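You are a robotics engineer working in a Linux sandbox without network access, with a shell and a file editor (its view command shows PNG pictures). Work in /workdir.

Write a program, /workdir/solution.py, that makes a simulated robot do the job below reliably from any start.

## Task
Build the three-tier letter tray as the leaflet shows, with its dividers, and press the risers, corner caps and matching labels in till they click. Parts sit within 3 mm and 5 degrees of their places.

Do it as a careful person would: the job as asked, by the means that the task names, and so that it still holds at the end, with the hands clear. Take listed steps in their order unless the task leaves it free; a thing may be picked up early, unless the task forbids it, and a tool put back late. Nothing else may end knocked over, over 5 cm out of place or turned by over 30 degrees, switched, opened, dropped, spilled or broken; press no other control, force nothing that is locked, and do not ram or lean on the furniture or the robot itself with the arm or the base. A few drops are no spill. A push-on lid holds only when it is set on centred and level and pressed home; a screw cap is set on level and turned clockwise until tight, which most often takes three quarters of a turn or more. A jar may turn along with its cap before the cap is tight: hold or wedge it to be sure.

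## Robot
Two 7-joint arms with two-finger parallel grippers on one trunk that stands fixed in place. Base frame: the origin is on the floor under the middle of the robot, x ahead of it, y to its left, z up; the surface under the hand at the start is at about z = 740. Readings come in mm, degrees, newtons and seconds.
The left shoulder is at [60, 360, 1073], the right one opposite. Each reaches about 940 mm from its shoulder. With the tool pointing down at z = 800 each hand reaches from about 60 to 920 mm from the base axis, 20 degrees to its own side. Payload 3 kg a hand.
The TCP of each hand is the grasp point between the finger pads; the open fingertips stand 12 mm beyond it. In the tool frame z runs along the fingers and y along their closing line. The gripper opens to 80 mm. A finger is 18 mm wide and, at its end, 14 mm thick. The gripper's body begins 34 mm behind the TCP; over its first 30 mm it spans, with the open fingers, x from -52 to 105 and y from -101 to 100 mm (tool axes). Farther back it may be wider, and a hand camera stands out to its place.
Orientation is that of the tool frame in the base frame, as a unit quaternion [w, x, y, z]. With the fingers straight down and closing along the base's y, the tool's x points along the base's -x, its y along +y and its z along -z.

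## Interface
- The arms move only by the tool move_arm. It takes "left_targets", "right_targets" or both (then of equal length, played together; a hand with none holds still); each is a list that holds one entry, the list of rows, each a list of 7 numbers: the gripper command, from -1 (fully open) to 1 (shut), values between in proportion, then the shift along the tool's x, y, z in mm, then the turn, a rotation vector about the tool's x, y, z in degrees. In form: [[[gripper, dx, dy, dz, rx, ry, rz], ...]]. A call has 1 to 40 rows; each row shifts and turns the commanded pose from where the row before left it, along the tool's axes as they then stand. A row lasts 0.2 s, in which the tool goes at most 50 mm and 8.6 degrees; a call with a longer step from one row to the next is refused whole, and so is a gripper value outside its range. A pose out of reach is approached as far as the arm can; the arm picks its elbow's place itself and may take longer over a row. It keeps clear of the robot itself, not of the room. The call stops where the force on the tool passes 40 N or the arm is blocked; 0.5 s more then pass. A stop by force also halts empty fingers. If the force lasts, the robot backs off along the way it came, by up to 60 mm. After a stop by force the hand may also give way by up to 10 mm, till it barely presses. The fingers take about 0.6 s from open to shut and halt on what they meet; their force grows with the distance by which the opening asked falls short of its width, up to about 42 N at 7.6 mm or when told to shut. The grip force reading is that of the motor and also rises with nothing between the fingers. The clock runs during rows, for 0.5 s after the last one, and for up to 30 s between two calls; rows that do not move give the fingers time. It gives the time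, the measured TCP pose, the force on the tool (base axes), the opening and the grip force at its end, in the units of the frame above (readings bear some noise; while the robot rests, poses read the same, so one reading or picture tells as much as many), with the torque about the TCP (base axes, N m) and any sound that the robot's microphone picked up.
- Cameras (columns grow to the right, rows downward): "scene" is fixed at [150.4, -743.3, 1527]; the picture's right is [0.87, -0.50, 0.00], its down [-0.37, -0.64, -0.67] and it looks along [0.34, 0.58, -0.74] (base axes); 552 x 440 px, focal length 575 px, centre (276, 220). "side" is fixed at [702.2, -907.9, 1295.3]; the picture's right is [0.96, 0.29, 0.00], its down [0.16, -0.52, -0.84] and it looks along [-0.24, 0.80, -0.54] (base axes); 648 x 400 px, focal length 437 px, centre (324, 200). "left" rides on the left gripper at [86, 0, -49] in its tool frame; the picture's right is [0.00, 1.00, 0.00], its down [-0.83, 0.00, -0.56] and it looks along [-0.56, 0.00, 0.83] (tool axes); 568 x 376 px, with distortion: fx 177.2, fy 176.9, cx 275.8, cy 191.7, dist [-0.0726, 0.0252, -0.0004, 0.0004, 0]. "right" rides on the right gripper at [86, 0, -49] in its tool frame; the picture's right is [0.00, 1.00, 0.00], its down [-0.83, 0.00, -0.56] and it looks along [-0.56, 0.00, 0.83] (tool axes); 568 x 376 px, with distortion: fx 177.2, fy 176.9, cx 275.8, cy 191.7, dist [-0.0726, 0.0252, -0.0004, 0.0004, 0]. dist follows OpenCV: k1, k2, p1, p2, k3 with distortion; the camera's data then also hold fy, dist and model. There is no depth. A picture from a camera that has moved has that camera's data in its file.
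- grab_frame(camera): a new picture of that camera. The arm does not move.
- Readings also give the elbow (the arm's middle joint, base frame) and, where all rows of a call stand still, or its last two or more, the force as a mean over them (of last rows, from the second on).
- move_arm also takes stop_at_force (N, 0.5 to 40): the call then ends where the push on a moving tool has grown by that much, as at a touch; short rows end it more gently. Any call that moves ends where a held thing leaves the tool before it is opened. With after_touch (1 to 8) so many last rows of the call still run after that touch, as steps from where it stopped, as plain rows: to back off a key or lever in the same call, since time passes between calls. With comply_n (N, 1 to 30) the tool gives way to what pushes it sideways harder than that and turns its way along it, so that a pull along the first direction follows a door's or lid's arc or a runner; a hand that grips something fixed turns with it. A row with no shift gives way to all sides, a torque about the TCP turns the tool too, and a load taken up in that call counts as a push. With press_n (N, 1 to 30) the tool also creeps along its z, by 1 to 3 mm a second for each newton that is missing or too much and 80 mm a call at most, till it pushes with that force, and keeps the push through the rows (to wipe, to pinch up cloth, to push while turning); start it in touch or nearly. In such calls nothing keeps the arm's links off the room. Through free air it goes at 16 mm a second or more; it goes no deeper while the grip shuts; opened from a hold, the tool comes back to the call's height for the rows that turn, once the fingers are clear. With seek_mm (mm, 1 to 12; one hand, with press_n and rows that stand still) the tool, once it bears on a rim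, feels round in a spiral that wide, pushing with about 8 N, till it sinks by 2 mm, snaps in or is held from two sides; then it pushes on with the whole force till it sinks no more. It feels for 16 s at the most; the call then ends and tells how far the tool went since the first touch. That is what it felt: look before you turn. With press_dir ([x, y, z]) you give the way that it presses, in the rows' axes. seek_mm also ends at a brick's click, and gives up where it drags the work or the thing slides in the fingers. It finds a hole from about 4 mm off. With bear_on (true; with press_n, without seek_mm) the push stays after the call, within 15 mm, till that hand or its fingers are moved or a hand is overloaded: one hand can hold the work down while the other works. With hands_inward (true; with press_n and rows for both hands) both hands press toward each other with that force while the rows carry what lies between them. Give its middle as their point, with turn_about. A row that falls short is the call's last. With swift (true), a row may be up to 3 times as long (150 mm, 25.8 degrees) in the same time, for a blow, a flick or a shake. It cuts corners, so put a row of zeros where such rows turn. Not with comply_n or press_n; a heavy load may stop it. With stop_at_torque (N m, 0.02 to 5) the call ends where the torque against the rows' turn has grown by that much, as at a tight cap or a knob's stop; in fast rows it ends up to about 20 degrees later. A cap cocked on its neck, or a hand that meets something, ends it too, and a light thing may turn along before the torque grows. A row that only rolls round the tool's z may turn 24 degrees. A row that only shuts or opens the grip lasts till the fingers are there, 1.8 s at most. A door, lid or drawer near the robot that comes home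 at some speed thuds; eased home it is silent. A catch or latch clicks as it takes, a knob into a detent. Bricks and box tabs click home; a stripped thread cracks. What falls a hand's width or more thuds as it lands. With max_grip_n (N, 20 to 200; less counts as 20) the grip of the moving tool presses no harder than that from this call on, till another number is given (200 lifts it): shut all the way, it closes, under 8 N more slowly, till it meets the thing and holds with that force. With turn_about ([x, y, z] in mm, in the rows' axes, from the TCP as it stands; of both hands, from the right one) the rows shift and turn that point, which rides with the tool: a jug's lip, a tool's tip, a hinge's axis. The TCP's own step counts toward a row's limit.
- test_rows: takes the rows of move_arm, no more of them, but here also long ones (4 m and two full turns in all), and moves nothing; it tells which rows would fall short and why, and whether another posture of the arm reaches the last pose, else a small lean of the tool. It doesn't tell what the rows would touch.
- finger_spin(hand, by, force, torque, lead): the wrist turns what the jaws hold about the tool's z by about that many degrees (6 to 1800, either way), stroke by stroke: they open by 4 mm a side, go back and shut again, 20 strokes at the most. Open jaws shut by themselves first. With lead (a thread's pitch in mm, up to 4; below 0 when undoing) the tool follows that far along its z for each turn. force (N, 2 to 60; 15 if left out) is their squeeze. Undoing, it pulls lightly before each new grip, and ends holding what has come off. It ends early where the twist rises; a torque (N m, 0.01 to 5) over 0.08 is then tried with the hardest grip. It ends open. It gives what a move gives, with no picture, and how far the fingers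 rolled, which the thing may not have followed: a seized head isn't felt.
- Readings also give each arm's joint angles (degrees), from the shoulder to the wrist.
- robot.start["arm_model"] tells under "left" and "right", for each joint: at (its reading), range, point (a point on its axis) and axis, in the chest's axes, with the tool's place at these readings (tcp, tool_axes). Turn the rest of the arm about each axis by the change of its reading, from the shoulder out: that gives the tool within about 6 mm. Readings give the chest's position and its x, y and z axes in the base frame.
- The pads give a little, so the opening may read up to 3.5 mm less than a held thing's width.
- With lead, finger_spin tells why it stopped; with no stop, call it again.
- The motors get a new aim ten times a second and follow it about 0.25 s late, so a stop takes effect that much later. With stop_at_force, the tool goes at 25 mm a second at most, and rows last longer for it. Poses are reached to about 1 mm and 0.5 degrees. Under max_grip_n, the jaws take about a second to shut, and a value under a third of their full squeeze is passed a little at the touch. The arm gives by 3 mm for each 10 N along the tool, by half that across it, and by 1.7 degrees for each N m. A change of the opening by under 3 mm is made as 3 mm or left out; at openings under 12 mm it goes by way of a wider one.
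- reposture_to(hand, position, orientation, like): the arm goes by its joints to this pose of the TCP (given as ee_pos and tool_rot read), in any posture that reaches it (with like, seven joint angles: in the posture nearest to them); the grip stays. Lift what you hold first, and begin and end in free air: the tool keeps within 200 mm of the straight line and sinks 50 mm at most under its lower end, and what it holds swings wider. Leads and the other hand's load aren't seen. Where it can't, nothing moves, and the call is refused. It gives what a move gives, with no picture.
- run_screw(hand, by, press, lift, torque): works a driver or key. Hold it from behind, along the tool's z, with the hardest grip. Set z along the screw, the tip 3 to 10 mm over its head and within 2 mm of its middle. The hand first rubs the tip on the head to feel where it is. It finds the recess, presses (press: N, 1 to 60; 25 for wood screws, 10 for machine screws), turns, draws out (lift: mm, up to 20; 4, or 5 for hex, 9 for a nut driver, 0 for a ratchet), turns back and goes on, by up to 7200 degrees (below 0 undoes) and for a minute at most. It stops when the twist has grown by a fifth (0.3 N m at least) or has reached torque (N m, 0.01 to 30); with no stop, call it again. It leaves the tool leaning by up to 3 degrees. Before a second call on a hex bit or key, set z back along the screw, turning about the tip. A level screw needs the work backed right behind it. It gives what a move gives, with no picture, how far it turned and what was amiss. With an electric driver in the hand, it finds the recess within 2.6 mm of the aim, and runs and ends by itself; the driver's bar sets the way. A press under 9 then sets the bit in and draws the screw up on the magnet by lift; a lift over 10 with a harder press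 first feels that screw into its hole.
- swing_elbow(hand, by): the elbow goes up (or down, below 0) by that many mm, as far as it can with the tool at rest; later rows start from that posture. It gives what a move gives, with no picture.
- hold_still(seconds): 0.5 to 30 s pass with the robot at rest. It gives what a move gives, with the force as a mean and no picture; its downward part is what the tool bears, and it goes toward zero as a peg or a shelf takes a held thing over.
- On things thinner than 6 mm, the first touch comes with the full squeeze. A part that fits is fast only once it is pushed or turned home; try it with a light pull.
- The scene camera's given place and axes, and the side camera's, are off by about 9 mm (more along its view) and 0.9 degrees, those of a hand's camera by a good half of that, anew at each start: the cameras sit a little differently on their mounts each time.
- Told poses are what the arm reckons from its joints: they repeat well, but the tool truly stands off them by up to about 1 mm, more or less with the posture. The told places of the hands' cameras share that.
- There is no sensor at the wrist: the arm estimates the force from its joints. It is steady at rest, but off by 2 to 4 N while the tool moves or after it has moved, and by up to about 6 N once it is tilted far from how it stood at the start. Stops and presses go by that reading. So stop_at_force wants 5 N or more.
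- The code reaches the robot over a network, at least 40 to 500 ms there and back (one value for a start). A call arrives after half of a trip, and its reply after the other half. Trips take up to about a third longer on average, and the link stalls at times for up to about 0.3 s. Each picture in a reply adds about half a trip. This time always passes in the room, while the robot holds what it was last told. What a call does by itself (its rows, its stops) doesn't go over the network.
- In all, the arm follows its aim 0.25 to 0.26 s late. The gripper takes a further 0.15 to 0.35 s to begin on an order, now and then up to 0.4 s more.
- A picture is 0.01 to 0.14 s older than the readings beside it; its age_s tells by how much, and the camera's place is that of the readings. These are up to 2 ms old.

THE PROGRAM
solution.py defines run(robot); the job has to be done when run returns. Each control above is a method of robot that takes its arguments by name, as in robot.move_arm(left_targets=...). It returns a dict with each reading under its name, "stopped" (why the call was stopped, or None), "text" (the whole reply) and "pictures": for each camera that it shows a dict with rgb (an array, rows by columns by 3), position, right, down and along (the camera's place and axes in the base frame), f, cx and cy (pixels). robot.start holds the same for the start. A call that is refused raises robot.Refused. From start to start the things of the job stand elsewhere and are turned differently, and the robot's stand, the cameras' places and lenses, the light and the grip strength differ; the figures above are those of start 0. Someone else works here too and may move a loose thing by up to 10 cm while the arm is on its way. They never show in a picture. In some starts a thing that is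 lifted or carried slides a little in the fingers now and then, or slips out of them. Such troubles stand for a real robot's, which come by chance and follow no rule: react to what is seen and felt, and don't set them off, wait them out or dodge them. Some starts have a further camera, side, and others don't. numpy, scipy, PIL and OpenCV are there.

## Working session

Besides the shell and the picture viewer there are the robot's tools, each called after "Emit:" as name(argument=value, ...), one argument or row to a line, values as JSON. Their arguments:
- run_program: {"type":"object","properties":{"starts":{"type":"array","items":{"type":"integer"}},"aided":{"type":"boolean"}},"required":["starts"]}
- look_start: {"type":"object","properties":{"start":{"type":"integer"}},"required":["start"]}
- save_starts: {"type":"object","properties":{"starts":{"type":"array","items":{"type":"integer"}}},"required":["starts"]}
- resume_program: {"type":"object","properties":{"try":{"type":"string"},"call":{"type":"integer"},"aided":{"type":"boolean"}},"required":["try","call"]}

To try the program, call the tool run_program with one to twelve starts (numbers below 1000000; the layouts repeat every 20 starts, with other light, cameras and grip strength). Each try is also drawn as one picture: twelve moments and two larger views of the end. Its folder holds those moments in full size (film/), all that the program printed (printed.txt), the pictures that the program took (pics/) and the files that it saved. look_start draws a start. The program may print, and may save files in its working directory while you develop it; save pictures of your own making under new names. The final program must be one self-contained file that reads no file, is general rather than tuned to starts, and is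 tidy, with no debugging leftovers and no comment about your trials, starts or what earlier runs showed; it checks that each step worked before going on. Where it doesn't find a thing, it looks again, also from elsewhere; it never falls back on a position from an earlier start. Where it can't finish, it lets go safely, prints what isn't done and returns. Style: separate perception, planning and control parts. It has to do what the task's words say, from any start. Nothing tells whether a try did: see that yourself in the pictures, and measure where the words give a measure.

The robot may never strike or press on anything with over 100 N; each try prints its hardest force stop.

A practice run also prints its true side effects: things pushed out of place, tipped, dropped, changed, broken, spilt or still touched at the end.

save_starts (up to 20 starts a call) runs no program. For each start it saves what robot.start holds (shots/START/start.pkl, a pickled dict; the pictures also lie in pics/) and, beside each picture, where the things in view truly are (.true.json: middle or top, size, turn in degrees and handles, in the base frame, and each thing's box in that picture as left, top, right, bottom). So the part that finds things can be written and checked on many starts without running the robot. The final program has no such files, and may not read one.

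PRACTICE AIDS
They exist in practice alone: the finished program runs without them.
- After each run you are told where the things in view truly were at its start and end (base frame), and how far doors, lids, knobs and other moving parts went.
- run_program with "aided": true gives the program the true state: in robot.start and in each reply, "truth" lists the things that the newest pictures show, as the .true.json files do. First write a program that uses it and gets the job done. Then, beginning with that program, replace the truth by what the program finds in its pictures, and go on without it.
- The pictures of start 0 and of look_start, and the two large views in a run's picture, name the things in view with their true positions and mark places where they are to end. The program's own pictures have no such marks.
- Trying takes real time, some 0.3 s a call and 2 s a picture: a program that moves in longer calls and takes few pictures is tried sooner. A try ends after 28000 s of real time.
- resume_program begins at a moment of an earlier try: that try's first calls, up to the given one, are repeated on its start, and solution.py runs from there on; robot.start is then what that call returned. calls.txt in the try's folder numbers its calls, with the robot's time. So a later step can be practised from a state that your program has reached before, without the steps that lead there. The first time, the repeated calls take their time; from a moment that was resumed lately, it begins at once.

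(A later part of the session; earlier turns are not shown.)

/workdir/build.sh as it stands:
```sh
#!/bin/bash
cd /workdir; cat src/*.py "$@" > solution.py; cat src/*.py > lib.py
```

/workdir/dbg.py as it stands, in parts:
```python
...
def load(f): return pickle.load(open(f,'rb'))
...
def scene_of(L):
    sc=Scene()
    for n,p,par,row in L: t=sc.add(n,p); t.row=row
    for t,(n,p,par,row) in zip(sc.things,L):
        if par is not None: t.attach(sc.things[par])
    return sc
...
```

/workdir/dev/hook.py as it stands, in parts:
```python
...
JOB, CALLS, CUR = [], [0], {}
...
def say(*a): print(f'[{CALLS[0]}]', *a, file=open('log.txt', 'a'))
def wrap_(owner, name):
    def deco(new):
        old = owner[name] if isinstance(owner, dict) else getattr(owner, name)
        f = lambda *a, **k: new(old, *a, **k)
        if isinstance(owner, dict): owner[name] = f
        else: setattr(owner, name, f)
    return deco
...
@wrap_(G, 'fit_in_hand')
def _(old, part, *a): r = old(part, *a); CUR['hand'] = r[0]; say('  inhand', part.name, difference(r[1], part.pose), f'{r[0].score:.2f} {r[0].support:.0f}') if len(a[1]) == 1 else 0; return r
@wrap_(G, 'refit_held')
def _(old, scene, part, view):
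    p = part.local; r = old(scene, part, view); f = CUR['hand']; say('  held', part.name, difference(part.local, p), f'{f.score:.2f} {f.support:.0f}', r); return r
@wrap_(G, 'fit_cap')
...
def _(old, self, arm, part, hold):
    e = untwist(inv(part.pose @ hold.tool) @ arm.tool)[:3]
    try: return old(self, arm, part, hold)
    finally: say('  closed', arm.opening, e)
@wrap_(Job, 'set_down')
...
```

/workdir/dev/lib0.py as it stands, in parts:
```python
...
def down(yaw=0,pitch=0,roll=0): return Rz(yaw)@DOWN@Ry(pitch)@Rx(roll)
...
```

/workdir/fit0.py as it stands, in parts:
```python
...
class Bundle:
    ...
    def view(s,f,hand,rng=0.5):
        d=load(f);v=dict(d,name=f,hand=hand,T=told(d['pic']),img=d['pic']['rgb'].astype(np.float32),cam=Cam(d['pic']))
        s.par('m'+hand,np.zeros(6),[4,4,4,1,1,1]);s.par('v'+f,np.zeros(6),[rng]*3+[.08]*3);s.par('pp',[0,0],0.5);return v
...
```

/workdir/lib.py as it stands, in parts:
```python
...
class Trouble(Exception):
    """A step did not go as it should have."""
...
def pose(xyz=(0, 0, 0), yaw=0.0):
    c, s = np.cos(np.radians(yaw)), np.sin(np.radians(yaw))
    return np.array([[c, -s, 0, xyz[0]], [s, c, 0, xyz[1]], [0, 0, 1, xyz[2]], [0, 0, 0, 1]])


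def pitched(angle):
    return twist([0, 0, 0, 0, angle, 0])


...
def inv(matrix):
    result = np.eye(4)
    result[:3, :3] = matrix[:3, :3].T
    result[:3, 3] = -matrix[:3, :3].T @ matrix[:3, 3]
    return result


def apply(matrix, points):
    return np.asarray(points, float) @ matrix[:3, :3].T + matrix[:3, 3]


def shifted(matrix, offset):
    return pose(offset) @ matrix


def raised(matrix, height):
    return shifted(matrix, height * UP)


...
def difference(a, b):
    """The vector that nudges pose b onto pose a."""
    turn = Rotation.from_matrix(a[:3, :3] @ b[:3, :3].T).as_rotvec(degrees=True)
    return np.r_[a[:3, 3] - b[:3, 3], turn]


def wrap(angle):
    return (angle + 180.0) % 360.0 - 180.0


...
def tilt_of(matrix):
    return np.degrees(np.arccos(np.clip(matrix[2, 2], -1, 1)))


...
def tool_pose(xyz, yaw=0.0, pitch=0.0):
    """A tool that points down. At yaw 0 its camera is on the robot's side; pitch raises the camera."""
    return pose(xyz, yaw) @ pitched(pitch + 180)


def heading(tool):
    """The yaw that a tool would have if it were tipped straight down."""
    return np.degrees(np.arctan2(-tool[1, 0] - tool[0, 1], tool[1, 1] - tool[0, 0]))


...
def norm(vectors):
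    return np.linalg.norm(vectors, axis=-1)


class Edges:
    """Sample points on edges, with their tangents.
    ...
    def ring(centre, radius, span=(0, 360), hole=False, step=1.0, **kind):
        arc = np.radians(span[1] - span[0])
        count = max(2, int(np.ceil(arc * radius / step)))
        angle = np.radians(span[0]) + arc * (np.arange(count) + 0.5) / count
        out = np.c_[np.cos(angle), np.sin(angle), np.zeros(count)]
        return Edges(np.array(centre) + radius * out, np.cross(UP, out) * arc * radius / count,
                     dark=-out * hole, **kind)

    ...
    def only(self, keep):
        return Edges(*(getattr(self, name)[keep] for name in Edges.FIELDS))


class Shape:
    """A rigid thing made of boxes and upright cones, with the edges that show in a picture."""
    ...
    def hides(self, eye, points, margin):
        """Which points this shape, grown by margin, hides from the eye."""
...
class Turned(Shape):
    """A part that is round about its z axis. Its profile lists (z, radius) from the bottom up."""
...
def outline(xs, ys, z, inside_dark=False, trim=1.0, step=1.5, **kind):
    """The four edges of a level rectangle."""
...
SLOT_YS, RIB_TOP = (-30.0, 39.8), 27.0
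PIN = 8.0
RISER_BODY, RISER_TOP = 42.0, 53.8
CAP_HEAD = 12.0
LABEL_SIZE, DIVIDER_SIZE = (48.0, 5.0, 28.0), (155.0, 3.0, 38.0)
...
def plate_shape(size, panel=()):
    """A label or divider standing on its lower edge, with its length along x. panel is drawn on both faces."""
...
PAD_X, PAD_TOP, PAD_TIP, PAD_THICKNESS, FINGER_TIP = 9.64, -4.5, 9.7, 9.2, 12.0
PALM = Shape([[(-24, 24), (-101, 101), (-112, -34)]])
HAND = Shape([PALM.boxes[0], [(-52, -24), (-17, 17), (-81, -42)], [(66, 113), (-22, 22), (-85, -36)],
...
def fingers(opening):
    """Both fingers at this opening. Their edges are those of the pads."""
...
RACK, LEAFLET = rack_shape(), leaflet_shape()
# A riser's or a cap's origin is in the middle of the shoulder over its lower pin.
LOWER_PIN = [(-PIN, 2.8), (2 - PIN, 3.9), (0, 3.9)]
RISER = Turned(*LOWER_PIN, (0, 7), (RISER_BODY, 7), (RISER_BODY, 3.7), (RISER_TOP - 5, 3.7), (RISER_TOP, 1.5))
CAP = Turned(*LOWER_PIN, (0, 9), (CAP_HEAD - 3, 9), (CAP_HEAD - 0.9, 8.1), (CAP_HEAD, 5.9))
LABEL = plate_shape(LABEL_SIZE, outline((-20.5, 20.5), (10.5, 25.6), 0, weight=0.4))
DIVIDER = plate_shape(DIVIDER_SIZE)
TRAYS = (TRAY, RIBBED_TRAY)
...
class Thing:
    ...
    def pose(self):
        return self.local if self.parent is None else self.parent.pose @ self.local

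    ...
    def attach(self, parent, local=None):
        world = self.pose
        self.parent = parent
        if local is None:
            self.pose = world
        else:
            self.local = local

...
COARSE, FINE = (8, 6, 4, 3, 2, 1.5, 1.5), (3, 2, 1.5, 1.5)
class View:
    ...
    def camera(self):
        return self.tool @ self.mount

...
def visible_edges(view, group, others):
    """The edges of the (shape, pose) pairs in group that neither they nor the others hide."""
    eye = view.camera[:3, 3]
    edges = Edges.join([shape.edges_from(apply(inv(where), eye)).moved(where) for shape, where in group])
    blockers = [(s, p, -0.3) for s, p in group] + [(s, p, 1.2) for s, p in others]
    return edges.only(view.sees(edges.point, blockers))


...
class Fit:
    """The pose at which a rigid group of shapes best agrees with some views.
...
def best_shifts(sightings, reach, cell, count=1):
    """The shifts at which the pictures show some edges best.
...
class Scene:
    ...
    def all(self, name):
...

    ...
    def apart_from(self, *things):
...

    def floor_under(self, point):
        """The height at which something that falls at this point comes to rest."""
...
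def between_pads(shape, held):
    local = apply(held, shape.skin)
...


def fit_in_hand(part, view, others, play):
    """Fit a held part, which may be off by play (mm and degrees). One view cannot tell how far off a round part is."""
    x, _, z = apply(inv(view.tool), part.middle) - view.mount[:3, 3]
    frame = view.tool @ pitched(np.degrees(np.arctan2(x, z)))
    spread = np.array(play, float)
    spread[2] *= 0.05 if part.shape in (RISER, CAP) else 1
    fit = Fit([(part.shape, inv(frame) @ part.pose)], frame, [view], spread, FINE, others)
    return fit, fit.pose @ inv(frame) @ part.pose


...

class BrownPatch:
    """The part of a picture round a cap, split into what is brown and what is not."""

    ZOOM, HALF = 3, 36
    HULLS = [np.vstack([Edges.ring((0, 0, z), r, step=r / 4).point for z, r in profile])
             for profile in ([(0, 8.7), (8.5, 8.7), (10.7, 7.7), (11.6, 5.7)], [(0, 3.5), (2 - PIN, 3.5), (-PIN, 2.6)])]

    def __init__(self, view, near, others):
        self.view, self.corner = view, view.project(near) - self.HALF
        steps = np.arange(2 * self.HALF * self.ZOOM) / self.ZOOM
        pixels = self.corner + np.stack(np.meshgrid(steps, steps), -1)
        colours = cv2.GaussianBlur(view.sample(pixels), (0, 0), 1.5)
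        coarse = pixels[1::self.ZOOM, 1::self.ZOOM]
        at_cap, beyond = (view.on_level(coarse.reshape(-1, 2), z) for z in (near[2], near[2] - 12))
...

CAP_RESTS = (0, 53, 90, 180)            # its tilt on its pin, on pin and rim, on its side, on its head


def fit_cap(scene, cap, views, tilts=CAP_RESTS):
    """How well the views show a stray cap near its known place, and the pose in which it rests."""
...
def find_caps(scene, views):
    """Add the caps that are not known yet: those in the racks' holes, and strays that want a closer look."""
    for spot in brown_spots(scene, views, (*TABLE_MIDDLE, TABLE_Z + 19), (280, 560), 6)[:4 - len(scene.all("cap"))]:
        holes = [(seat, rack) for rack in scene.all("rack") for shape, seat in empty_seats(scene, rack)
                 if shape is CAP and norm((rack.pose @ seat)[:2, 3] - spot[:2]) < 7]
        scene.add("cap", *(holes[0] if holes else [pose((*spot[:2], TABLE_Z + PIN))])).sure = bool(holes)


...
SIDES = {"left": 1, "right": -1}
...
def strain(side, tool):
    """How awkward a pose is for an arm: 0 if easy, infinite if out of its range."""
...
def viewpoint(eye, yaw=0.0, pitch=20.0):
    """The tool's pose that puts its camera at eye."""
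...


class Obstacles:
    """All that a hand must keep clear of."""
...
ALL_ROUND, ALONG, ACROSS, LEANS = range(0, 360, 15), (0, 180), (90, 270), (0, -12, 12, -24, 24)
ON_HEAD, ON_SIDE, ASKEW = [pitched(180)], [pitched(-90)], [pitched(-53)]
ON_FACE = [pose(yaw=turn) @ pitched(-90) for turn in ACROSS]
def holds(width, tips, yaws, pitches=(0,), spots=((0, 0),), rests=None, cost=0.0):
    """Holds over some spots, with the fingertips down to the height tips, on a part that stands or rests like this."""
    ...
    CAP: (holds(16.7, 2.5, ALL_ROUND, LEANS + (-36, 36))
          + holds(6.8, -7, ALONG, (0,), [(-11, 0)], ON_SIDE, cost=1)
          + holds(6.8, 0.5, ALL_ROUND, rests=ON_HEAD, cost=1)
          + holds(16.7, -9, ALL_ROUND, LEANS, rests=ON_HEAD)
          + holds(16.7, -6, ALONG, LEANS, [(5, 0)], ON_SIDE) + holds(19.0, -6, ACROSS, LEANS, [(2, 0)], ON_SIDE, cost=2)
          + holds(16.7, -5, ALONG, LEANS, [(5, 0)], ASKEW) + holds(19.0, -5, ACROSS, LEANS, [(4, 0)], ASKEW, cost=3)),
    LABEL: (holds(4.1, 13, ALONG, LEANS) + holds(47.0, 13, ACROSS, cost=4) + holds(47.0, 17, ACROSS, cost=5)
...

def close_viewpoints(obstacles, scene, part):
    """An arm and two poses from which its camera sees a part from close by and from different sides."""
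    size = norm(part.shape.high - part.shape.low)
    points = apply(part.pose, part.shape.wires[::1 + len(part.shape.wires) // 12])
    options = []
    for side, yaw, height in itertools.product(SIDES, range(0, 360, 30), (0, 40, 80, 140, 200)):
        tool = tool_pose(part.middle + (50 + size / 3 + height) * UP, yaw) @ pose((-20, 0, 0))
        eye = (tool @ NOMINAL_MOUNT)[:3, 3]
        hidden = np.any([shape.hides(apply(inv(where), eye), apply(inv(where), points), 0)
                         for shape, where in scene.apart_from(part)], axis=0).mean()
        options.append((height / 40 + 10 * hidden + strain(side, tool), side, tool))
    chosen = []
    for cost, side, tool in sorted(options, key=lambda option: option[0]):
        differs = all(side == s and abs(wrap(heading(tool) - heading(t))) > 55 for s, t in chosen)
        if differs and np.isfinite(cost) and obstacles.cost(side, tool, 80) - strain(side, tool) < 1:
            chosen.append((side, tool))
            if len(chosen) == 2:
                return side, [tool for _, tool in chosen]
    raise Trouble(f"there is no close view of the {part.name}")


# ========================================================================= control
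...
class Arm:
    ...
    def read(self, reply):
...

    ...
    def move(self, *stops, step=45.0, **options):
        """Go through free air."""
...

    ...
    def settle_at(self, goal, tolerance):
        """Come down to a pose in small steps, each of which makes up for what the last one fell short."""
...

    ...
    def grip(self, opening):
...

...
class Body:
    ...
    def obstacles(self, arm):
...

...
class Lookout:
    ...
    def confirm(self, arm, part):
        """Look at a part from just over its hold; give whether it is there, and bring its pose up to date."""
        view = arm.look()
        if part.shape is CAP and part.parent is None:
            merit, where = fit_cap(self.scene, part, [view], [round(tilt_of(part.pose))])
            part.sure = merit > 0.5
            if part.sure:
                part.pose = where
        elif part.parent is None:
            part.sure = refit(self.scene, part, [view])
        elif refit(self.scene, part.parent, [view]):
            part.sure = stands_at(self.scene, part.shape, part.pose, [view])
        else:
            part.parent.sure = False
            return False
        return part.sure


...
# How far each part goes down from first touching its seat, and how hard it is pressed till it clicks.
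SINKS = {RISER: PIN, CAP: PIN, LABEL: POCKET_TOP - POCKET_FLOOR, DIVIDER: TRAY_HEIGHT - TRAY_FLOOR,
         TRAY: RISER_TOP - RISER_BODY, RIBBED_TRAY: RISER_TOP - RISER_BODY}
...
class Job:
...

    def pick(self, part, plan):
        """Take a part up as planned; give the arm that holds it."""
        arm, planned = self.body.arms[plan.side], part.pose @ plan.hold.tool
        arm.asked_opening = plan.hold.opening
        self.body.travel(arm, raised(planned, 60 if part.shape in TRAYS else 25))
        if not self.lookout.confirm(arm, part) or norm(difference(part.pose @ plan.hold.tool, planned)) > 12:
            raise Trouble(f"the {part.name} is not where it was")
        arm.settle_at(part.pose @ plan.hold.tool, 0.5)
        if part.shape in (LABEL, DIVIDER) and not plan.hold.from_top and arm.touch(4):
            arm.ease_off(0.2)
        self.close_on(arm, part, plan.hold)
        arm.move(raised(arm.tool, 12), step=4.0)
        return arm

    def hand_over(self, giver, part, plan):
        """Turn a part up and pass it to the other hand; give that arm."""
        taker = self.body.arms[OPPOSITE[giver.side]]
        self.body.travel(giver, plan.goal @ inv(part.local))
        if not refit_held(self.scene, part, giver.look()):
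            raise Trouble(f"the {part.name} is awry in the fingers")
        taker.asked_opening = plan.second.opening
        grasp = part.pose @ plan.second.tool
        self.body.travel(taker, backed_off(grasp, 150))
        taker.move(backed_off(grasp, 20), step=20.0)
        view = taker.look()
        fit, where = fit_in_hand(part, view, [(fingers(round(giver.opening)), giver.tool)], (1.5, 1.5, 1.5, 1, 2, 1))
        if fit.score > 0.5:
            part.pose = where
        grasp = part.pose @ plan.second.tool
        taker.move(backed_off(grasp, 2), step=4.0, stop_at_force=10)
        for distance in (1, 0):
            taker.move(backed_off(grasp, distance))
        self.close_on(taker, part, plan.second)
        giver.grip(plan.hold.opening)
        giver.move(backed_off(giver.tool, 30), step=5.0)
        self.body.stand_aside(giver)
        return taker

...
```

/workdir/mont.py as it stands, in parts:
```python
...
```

View /workdir/v/a.png

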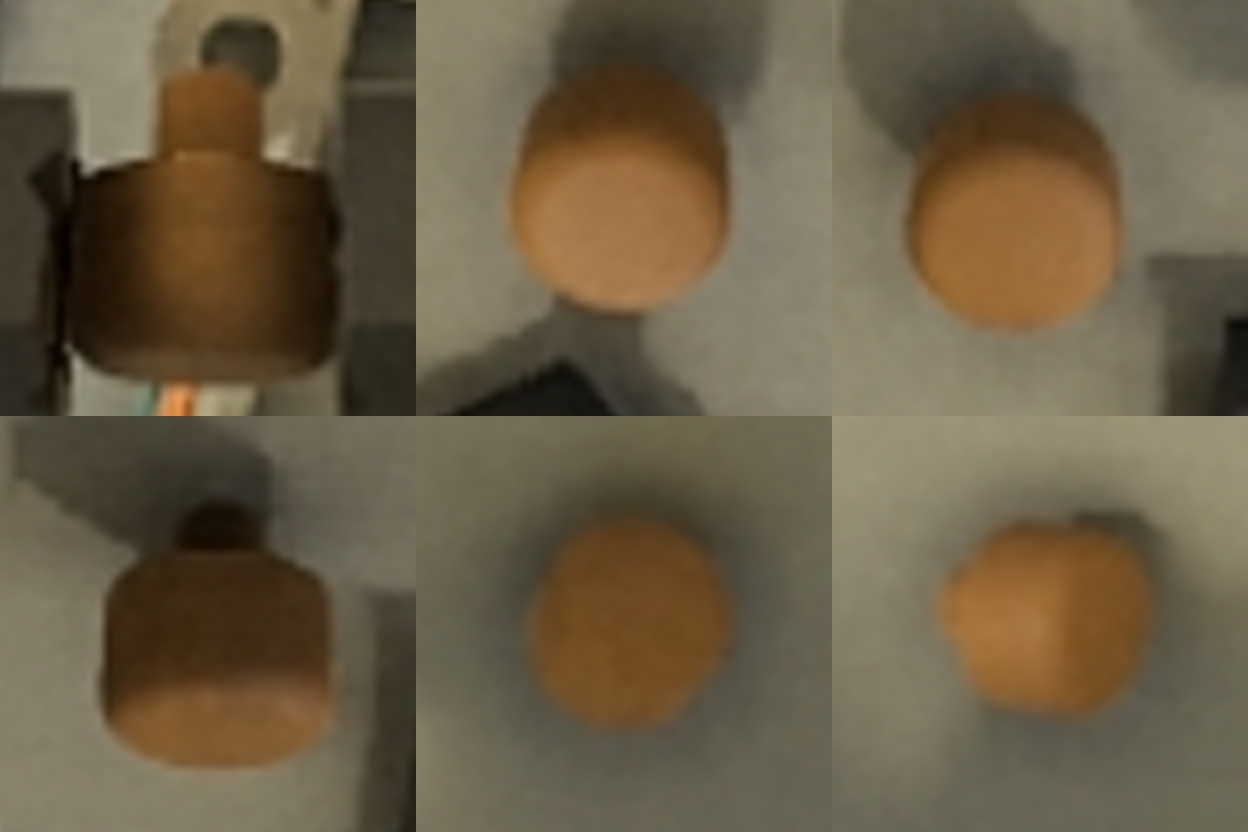

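```bash
cd /workdir && python - <<'EOF'
def sub(p,*pairs):
    s=open(p).read()
    for a,b in pairs:
        assert s.count(a)==1,(p,a,s.count(a))
        s=s.replace(a,b)
    open(p,'w').write(s)
def cut(p,a,b,new):
    s=open(p).read(); i=s.index(a); j=s.index(b,i); open(p,'w').write(s[:i]+new+s[j:])
open('ed.py','w').write('''def sub(p,*pairs):
    s=open(p).read()
    for a,b in pairs:
        assert s.count(a)==1,(p,a,s.count(a))
        s=s.replace(a,b)
    open(p,'w').write(s)
def cut(p,a,b,new):
    s=open(p).read(); i=s.index(a); j=s.index(b,i) if b else len(s); open(p,'w').write(s[:i]+new+s[j:])
G,V,S,P,C,L,J=('/workdir/src/'+n+'.py' for n in ('10_geometry','20_vision','30_scene','40_planning','50_control','55_lookout','60_job'))
''')
from ed import *
sub(G,('''PIN = 8.0
RISER_BODY, RISER_TOP = 42.0, 53.8
CAP_HEAD = 12.0''','''RISER_PIN, RISER_BODY, RISER_TOP = 8.0, 42.0, 53.8
CAP_PIN, CAP_HEAD = 7.5, 11.5'''),
('''LOWER_PIN = [(-PIN, 2.8), (2 - PIN, 3.9), (0, 3.9)]
RISER = Turned(*LOWER_PIN, (0, 7), (RISER_BODY, 7), (RISER_BODY, 3.7), (RISER_TOP - 5, 3.7), (RISER_TOP, 1.5))
CAP = Turned(*LOWER_PIN, (0, 9), (CAP_HEAD - 3, 9), (CAP_HEAD - 0.9, 8.1), (CAP_HEAD, 5.9))
LABEL = plate_shape(LABEL_SIZE, outline((-20.5, 20.5), (10.5, 25.6), 0, weight=0.4))''',
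'''RISER = Turned((-RISER_PIN, 2.8), (2 - RISER_PIN, 3.9), (0, 3.9), (0, 7), (RISER_BODY, 7), (RISER_BODY, 3.7),
               (RISER_TOP - 5, 3.7), (RISER_TOP, 1.5))
CAP = Turned((-CAP_PIN, 2.7), (1.5 - CAP_PIN, 3.55), (0, 3.55), (0, 9), (CAP_HEAD - 2.5, 9), (CAP_HEAD - 0.7, 8.3),
             (CAP_HEAD, 6.5))
CAP_RESTS = (0, 50, 90, 180)            # its tilt on its pin, on pin and rim, on its side, on its head
LABEL = plate_shape(LABEL_SIZE, outline((-20.3, 20.3), (10.5, 24.9), 0, weight=0.4))'''))
sub(S,('''CAP_RESTS = (0, 53, 90, 180)            # its tilt on its pin, on pin and rim, on its side, on its head


''',''),('TABLE_Z + PIN))','TABLE_Z + CAP_PIN))'),
('''    HULLS = [np.vstack([Edges.ring((0, 0, z), r, step=r / 4).point for z, r in profile])
             for profile in ([(0, 8.7), (8.5, 8.7), (10.7, 7.7), (11.6, 5.7)], [(0, 3.5), (2 - PIN, 3.5), (-PIN, 2.6)])]''',
'''    HULLS = [np.vstack([Edges.ring((0, 0, z), r - 0.2, step=r / 4).point for z, r in profile])
             for profile in (CAP.profile[1:4], CAP.profile[4:-1])]'''))
cut(S,'def fit_in_hand','class BrownPatch','''def fit_in_hand(part, guess, view, others, play):
    """Fit a held part near a guess, which may be off by play: mm across and along the sight, and degrees."""
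    x, _, z = apply(inv(view.tool) @ guess, part.shape.middle) - view.mount[:3, 3]
    frame = view.tool @ pitched(np.degrees(np.arctan2(x, z)))
    frame[:3, 3] = part.parent.pose[:3, 3]
    fit = Fit([(part.shape, inv(frame) @ guess)], frame, [view], play, FINE, others)
    return fit, fit.pose @ inv(frame) @ guess


def at_likely_distance(part, where, view):
    """One view hardly tells how far off a small part is: it has stayed near where it was, or has slid straight down."""
    if part.shape not in (RISER, CAP, LABEL):
        return where
    pinched = apply(inv(part.local), (0, 0, 4))
    moved = apply(where, pinched) - apply(part.pose, pinched)
    sight = apply(where, part.shape.middle) - view.camera[:3, 3]
    weights = np.array([1, 1, 0.05 if norm(np.cross(moved, sight)) > 1.5 * norm(sight) else 1])
    return shifted(where, -sight * (moved @ (weights * sight)) / (sight @ (weights * sight)))


def refit_held(scene, part, view):
    """Whether a part shows in the fingers, and where. The pads leave it free to slide down and to turn between them."""
    others = scene.apart_from(part)
    sag = 3.0 if part.shape in TRAYS else 0.5
    best, where = fit_in_hand(part, part.pose, view, others, (1, 0.2, 2, sag, 0.3 if part.shape in (CAP, LABEL) else 1.5, 0.2))
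    to_beat = 1.15 * best.merit
    plumb = view.tool @ pitched(np.degrees(np.arctan2(-view.tool[2, 0], -view.tool[2, 2])))
    for turn in (0, -6, 6, -12, 12, -20, 20, -30, 30) * bool(best.score < 0.8):
        slid = shifted(view.tool, 18 * plumb[:3, 2]) @ pitched(turn) @ part.local
        edges = visible_edges(view, [(part.shape, slid)], ())
        edges = edges.only(slice(None, None, 1 + len(edges.point) // 80))
        for shift in best_shifts([(view, edges, plumb)], (3, 0, 22), 1.0, 2 if turn else 4):
            guess = shifted(slid, plumb[:3, :3] @ shift)
            if between_pads(part.shape, inv(view.tool) @ guess):
                fit, found = fit_in_hand(part, guess, view, others, (1, 0.2, 1, sag, 2 if turn else 0.5, 0.3))
                if fit.merit > to_beat:
                    best, where, to_beat = fit, found, fit.merit * (1 if turn else 1.1)
    if best.score > 0.5:
        part.pose = at_likely_distance(part, where, view)
    return best.score > 0.5


''')
sub(P,('[pitched(-53)]','[pitched(-CAP_RESTS[1])]'),('holds(6.8, -7,','holds(6.3, -7,'),('holds(6.8, 0.5,','holds(6.3, 0.5,'),
("holds(19.0, -6, ACROSS","holds(18.0, -6, ACROSS"),("holds(19.0, -5, ACROSS","holds(18.0, -5, ACROSS"))
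cut(P,'def close_viewpoints',None,'''def close_viewpoints(obstacles, scene, part):
    """An arm and two poses from which its camera sees a part from close by and from different sides."""
    size = norm(part.shape.high - part.shape.low)
    points = apply(part.pose, part.shape.wires[::1 + len(part.shape.wires) // 12])
    slopes = (60, 45, 30) if part.shape is CAP else (30, 45)         # from above, a cap's head hides its pin
    options = []
    for yaw, rise, slope in itertools.product(range(0, 360, 30), (0, 25, 55, 95, 150, 220), slopes):
        eye = part.middle + pose(yaw=yaw)[:3, :3] @ (-np.tan(np.radians(slope)), 0, 1) * (65 + size / 2 + rise)
        hidden = np.any([shape.hides(apply(inv(where), eye), apply(inv(where), points), 1)
                         for shape, where in scene.apart_from(part)], axis=0).mean()
        tool, cost = viewpoint(eye, yaw, 0), norm(eye - part.middle) / 40 + 10 * hidden + abs(slope - slopes[0]) / 7
        options += [(cost + strain(side, tool), side, tool) for side in SIDES]
    chosen = []
    for cost, side, tool in sorted(options, key=lambda option: option[0]):
        differs = all(side == s and 55 < abs(wrap(heading(tool) - heading(t))) < 155 for s, t in chosen)
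        if differs and np.isfinite(cost) and obstacles.cost(side, tool, 80) - strain(side, tool) < 1:
            chosen.append((side, tool))
            if len(chosen) == 2:
                return side, [tool for _, tool in chosen]
    raise Trouble(f"there is no close view of the {part.name}")
''')
sub(J,('RISER: PIN, CAP: PIN,','RISER: RISER_PIN, CAP: CAP_PIN,'),
('''        fit, where = fit_in_hand(part, view, [(fingers(round(giver.opening)), giver.tool)], (1.5, 1.5, 1.5, 1, 2, 1))
        if fit.score > 0.5:
            part.pose = where''','''        fit, where = fit_in_hand(part, part.pose, view, [(fingers(round(giver.opening)), giver.tool)], (1, 1, 1, 1, 1, 1))
        if fit.score > 0.5:
            part.pose = at_likely_distance(part, where, view)'''))
sub('/workdir/dev/hook.py',("""def _(old, part, *a): r = old(part, *a); CUR['hand'] = r[0]; say('  inhand', part.name, difference(r[1], part.pose), f'{r[0].score:.2f} {r[0].support:.0f}') if len(a[1]) == 1 else 0; return r""",
"""def _(old, part, *a): r = old(part, *a); CUR.setdefault('hand', []).append(r[0]); say('  inhand', part.name, difference(r[1], part.pose), f'{r[0].score:.2f} {r[0].support:.0f}') if len(a[2]) == 1 else 0; return r"""),
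("""p = part.local; r = old(scene, part, view); f = CUR['hand']; say('  held', part.name, difference(part.local, p), f'{f.score:.2f} {f.support:.0f}', r); return r""",
"""CUR['hand'] = []; p = part.local; r = old(scene, part, view); f = CUR['hand'][0]; say('  held', part.name, difference(part.local, p), f'{f.score:.2f} {f.support:.0f} {max(f.score for f in CUR["hand"]):.2f}', r); return r"""),
("""    try: return old(self, arm, part, hold)
    finally: say('  closed', arm.opening, e)""","""    CUR['e'] = e; return old(self, arm, part, hold)
@wrap_(Arm, 'grip')
def _(old, self, w): old(self, w); say('  closed', self.opening, CUR.get('e')) if w == 0 else 0"""))
EOF
grep -n "PIN\b" src/*.py | grep -v "_PIN"; ./build.sh dev/hook.py; cat > t26.py <<'EOF'
from dbg import *
import glob,collections,lib
class A: pass
for d in sorted(glob.glob('runs/021_start*')):
    last=None
    for f in sorted(glob.glob(d+'/v*.pkl')):
        r=load(f)
        if 'look_at_seat' not in r['by']: last=None; continue
        if last: continue
        last=1; sc=scene_of(r['scene']); v=V(r)
        p=min([t for t in sc.things if t.parent is None and t.shape not in (RACK,LEAFLET) and t.pose[2,3]>760],key=lambda t:norm(t.middle-v.tool[:3,3]))
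        if p.shape not in (CAP,LABEL): continue
        a=A(); a.pose=v.tool; p.attach(a); l=p.local
        s=fit_in_hand(p,p.pose,v,sc.apart_from(p),(1,.2,2,.5,.3,.2))[0].score
        ok=refit_held(sc,p,v); print(f[9:],p.name,round(r['open']),ok,round(s,2),difference(p.local,l))
EOF
python t26.py
```

```text
start1/v0106.pkl teal label 47 True 1.0 [-0.16  0.36 -0.26 -0.27  0.02 -0.19]
start1/v0368.pkl orange label 4 True 0.9 [ 0.3  -0.26  0.31  0.76  0.23  0.5 ]
start1/v0537.pkl cream label 4 True 0.65 [-0.12  0.55 -0.32 -1.15  0.11 -1.4 ]
start1/v0584.pkl cap 17 True 0.86 [ 0.56  0.38  0.74 -0.15  0.15 -0.14]
start1/v0639.pkl cap 17 True 0.83 [ 0.42 -0.08  0.64  0.07  0.12  0.07]
start1/v0739.pkl cap 16 True 0.9 [ 0.03  0.17  0.08 -0.13 -0.07 -0.13]
start1/v0764.pkl cap 17 True 0.71 [ 0.97 -0.22 -0.63  0.14  5.76  0.05]
start6/v0111.pkl teal label 47 True 0.67 [-0.11 -0.18 -0.03  0.27 -0.2   0.04]
start6/v0282.pkl orange label 47 True 0.84 [ 0.5   0.15  0.58  0.04  0.19 -0.17]
start6/v0644.pkl cream label 4 True 0.76 [ 0.11 -0.16  0.11  0.19  0.08  0.52]
start6/v0669.pkl cap 17 True 0.79 [ 1.26  0.15  0.35 -0.1   3.19  0.01]
start6/v0791.pkl cap 17 True 0.91 [ 0.19 -0.07  0.21  0.01  0.16  0.01]
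start6/v0821.pkl cap 17 True 0.45 [ 8.27 -0.06 -2.42  0.03 23.71  0.04]
start6/v0886.pkl cap 17 True 1.0 [-0.31 -0.48 -0.5   0.33 -0.06  0.45]
start9/v0091.pkl teal label 47 True 0.44 [ 0.06 -0.    5.05  0.02 -0.4  -0.12]
start9/v0289.pkl orange label 47 True 0.26 [ 0.09  0.19  5.46 -0.18 -0.35  0.03]
start9/v0487.pkl cream label 4 True 0.85 [-0.02 -0.28 -0.06  0.51  0.06 -0.24]
start9/v0516.pkl cap 17 True 0.81 [ 0.05  0.27  0.04 -0.12  0.11 -0.1 ]
start9/v0545.pkl cap 17 True 0.84 [ 0.18  0.31  0.21 -0.28  0.04 -0.19]
start9/v0574.pkl cap 17 True 0.78 [-0.15 -0.08 -0.25 -0.12  0.17 -0.08]
start9/v0604.pkl cap 17 True 0.82 [-0.24  0.01 -0.44  0.01  0.37  0.  ]
```

```bash
cd /workdir && python - <<'EOF'
from ed import *
sub(S,('''    for turn in (0, -6, 6, -12, 12, -20, 20, -30, 30) * bool(best.score < 0.8):
        slid = shifted(view.tool, 18 * plumb[:3, 2]) @ pitched(turn) @ part.local''','''    for turn in (0, -6, 6, -12, 12, -20, 20, -30, 30, -42, 42, -55, 55) * bool(best.score < 0.8):
        slid = shifted(view.tool, 18 * plumb[:3, 2]) @ PINCH @ pitched(turn) @ inv(PINCH) @ part.local'''),
('''                if fit.merit > to_beat:
                    best, where, to_beat = fit, found, fit.merit * (1 if turn else 1.1)''','''                merit = fit.merit * (0.85 if turn else 1)
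                if merit > to_beat:
                    best, where, to_beat = fit, found, merit'''),
("    pinched = apply(inv(part.local), (0, 0, 4))\n","    pinched = (inv(part.local) @ PINCH)[:3, 3]\n"))
sub(G,("PALM = Shape(","PINCH = pose((0, 0, 4))         # what a part turns about between the pads\nPALM = Shape("))
sub(J,('''        if not self.lookout.confirm(arm, part) or norm(difference(part.pose @ plan.hold.tool, planned)) > 12:
            raise Trouble(f"the {part.name} is not where it was")
''','''        if not self.lookout.confirm(arm, part):
            raise Trouble(f"the {part.name} is not where it was")
        moved = difference(part.pose @ plan.hold.tool, planned)
        if part.shape is CAP and norm(moved[3:]) > 15:
            self.steady(arm, part)
        if norm(moved[:3]) > 10 or norm(moved[3:]) > 15:
            raise Trouble(f"the {part.name} has moved")
'''),
('''    def pick(self, part, plan):''','''    def steady(self, arm, cap):
        """Stop a cap that spins on the spot by pinching it for a moment."""
        head = apply(cap.pose, (0, 0, 5))
        pinch = tool_pose((*head[:2], self.scene.floor_under(head) + 3 + FINGER_TIP), heading(arm.tool))
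        if np.isfinite(Obstacles(self.scene.apart_from(cap)).cost(arm.side, pinch, 34)):
            arm.asked_opening, cap.sure = 34, False
            arm.move(raised(pinch, 25))
            arm.settle_at(pinch, 1.0)
            for opening in (0, 22, 34):
                arm.grip(opening)
            arm.move(raised(pinch, 25), step=8.0)

    def pick(self, part, plan):'''))
sub(L,('''            merit, where = fit_cap(self.scene, part, [view], [round(tilt_of(part.pose))])
            part.sure = merit > 0.5''','''            merit, where = fit_cap(self.scene, part, [view], [round(tilt_of(part.pose))])
            part.sure = merit > 0.7'''))
EOF
./build.sh dev/hook.py; python t26.py | grep cap
```

```text
start1/v0584.pkl cap 17 True 0.86 [ 0.56  0.38  0.74 -0.15  0.15 -0.14]
start1/v0639.pkl cap 17 True 0.83 [ 0.42 -0.08  0.64  0.07  0.12  0.07]
start1/v0739.pkl cap 16 True 0.9 [ 0.03  0.17  0.08 -0.13 -0.07 -0.13]
start1/v0764.pkl cap 17 True 0.71 [-0.02 -0.1  -0.12  0.08  0.2   0.06]
start6/v0669.pkl cap 17 True 0.79 [ 0.65  0.1   0.67 -0.    0.41  0.  ]
start6/v0791.pkl cap 17 True 0.91 [ 0.19 -0.07  0.21  0.01  0.16  0.01]
start6/v0821.pkl cap 17 False 0.45 [0. 0. 0. 0. 0. 0.]
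start6/v0886.pkl cap 17 True 1.0 [-0.31 -0.48 -0.5   0.33 -0.06  0.45]
start9/v0516.pkl cap 17 True 0.81 [ 0.05  0.27  0.04 -0.12  0.11 -0.1 ]
start9/v0545.pkl cap 17 True 0.84 [ 0.18  0.31  0.21 -0.28  0.04 -0.19]
start9/v0574.pkl cap 17 True 0.78 [-0.15 -0.08 -0.25 -0.12  0.17 -0.08]
start9/v0604.pkl cap 17 True 0.82 [-0.24  0.01 -0.44  0.01  0.37  0.  ]
```

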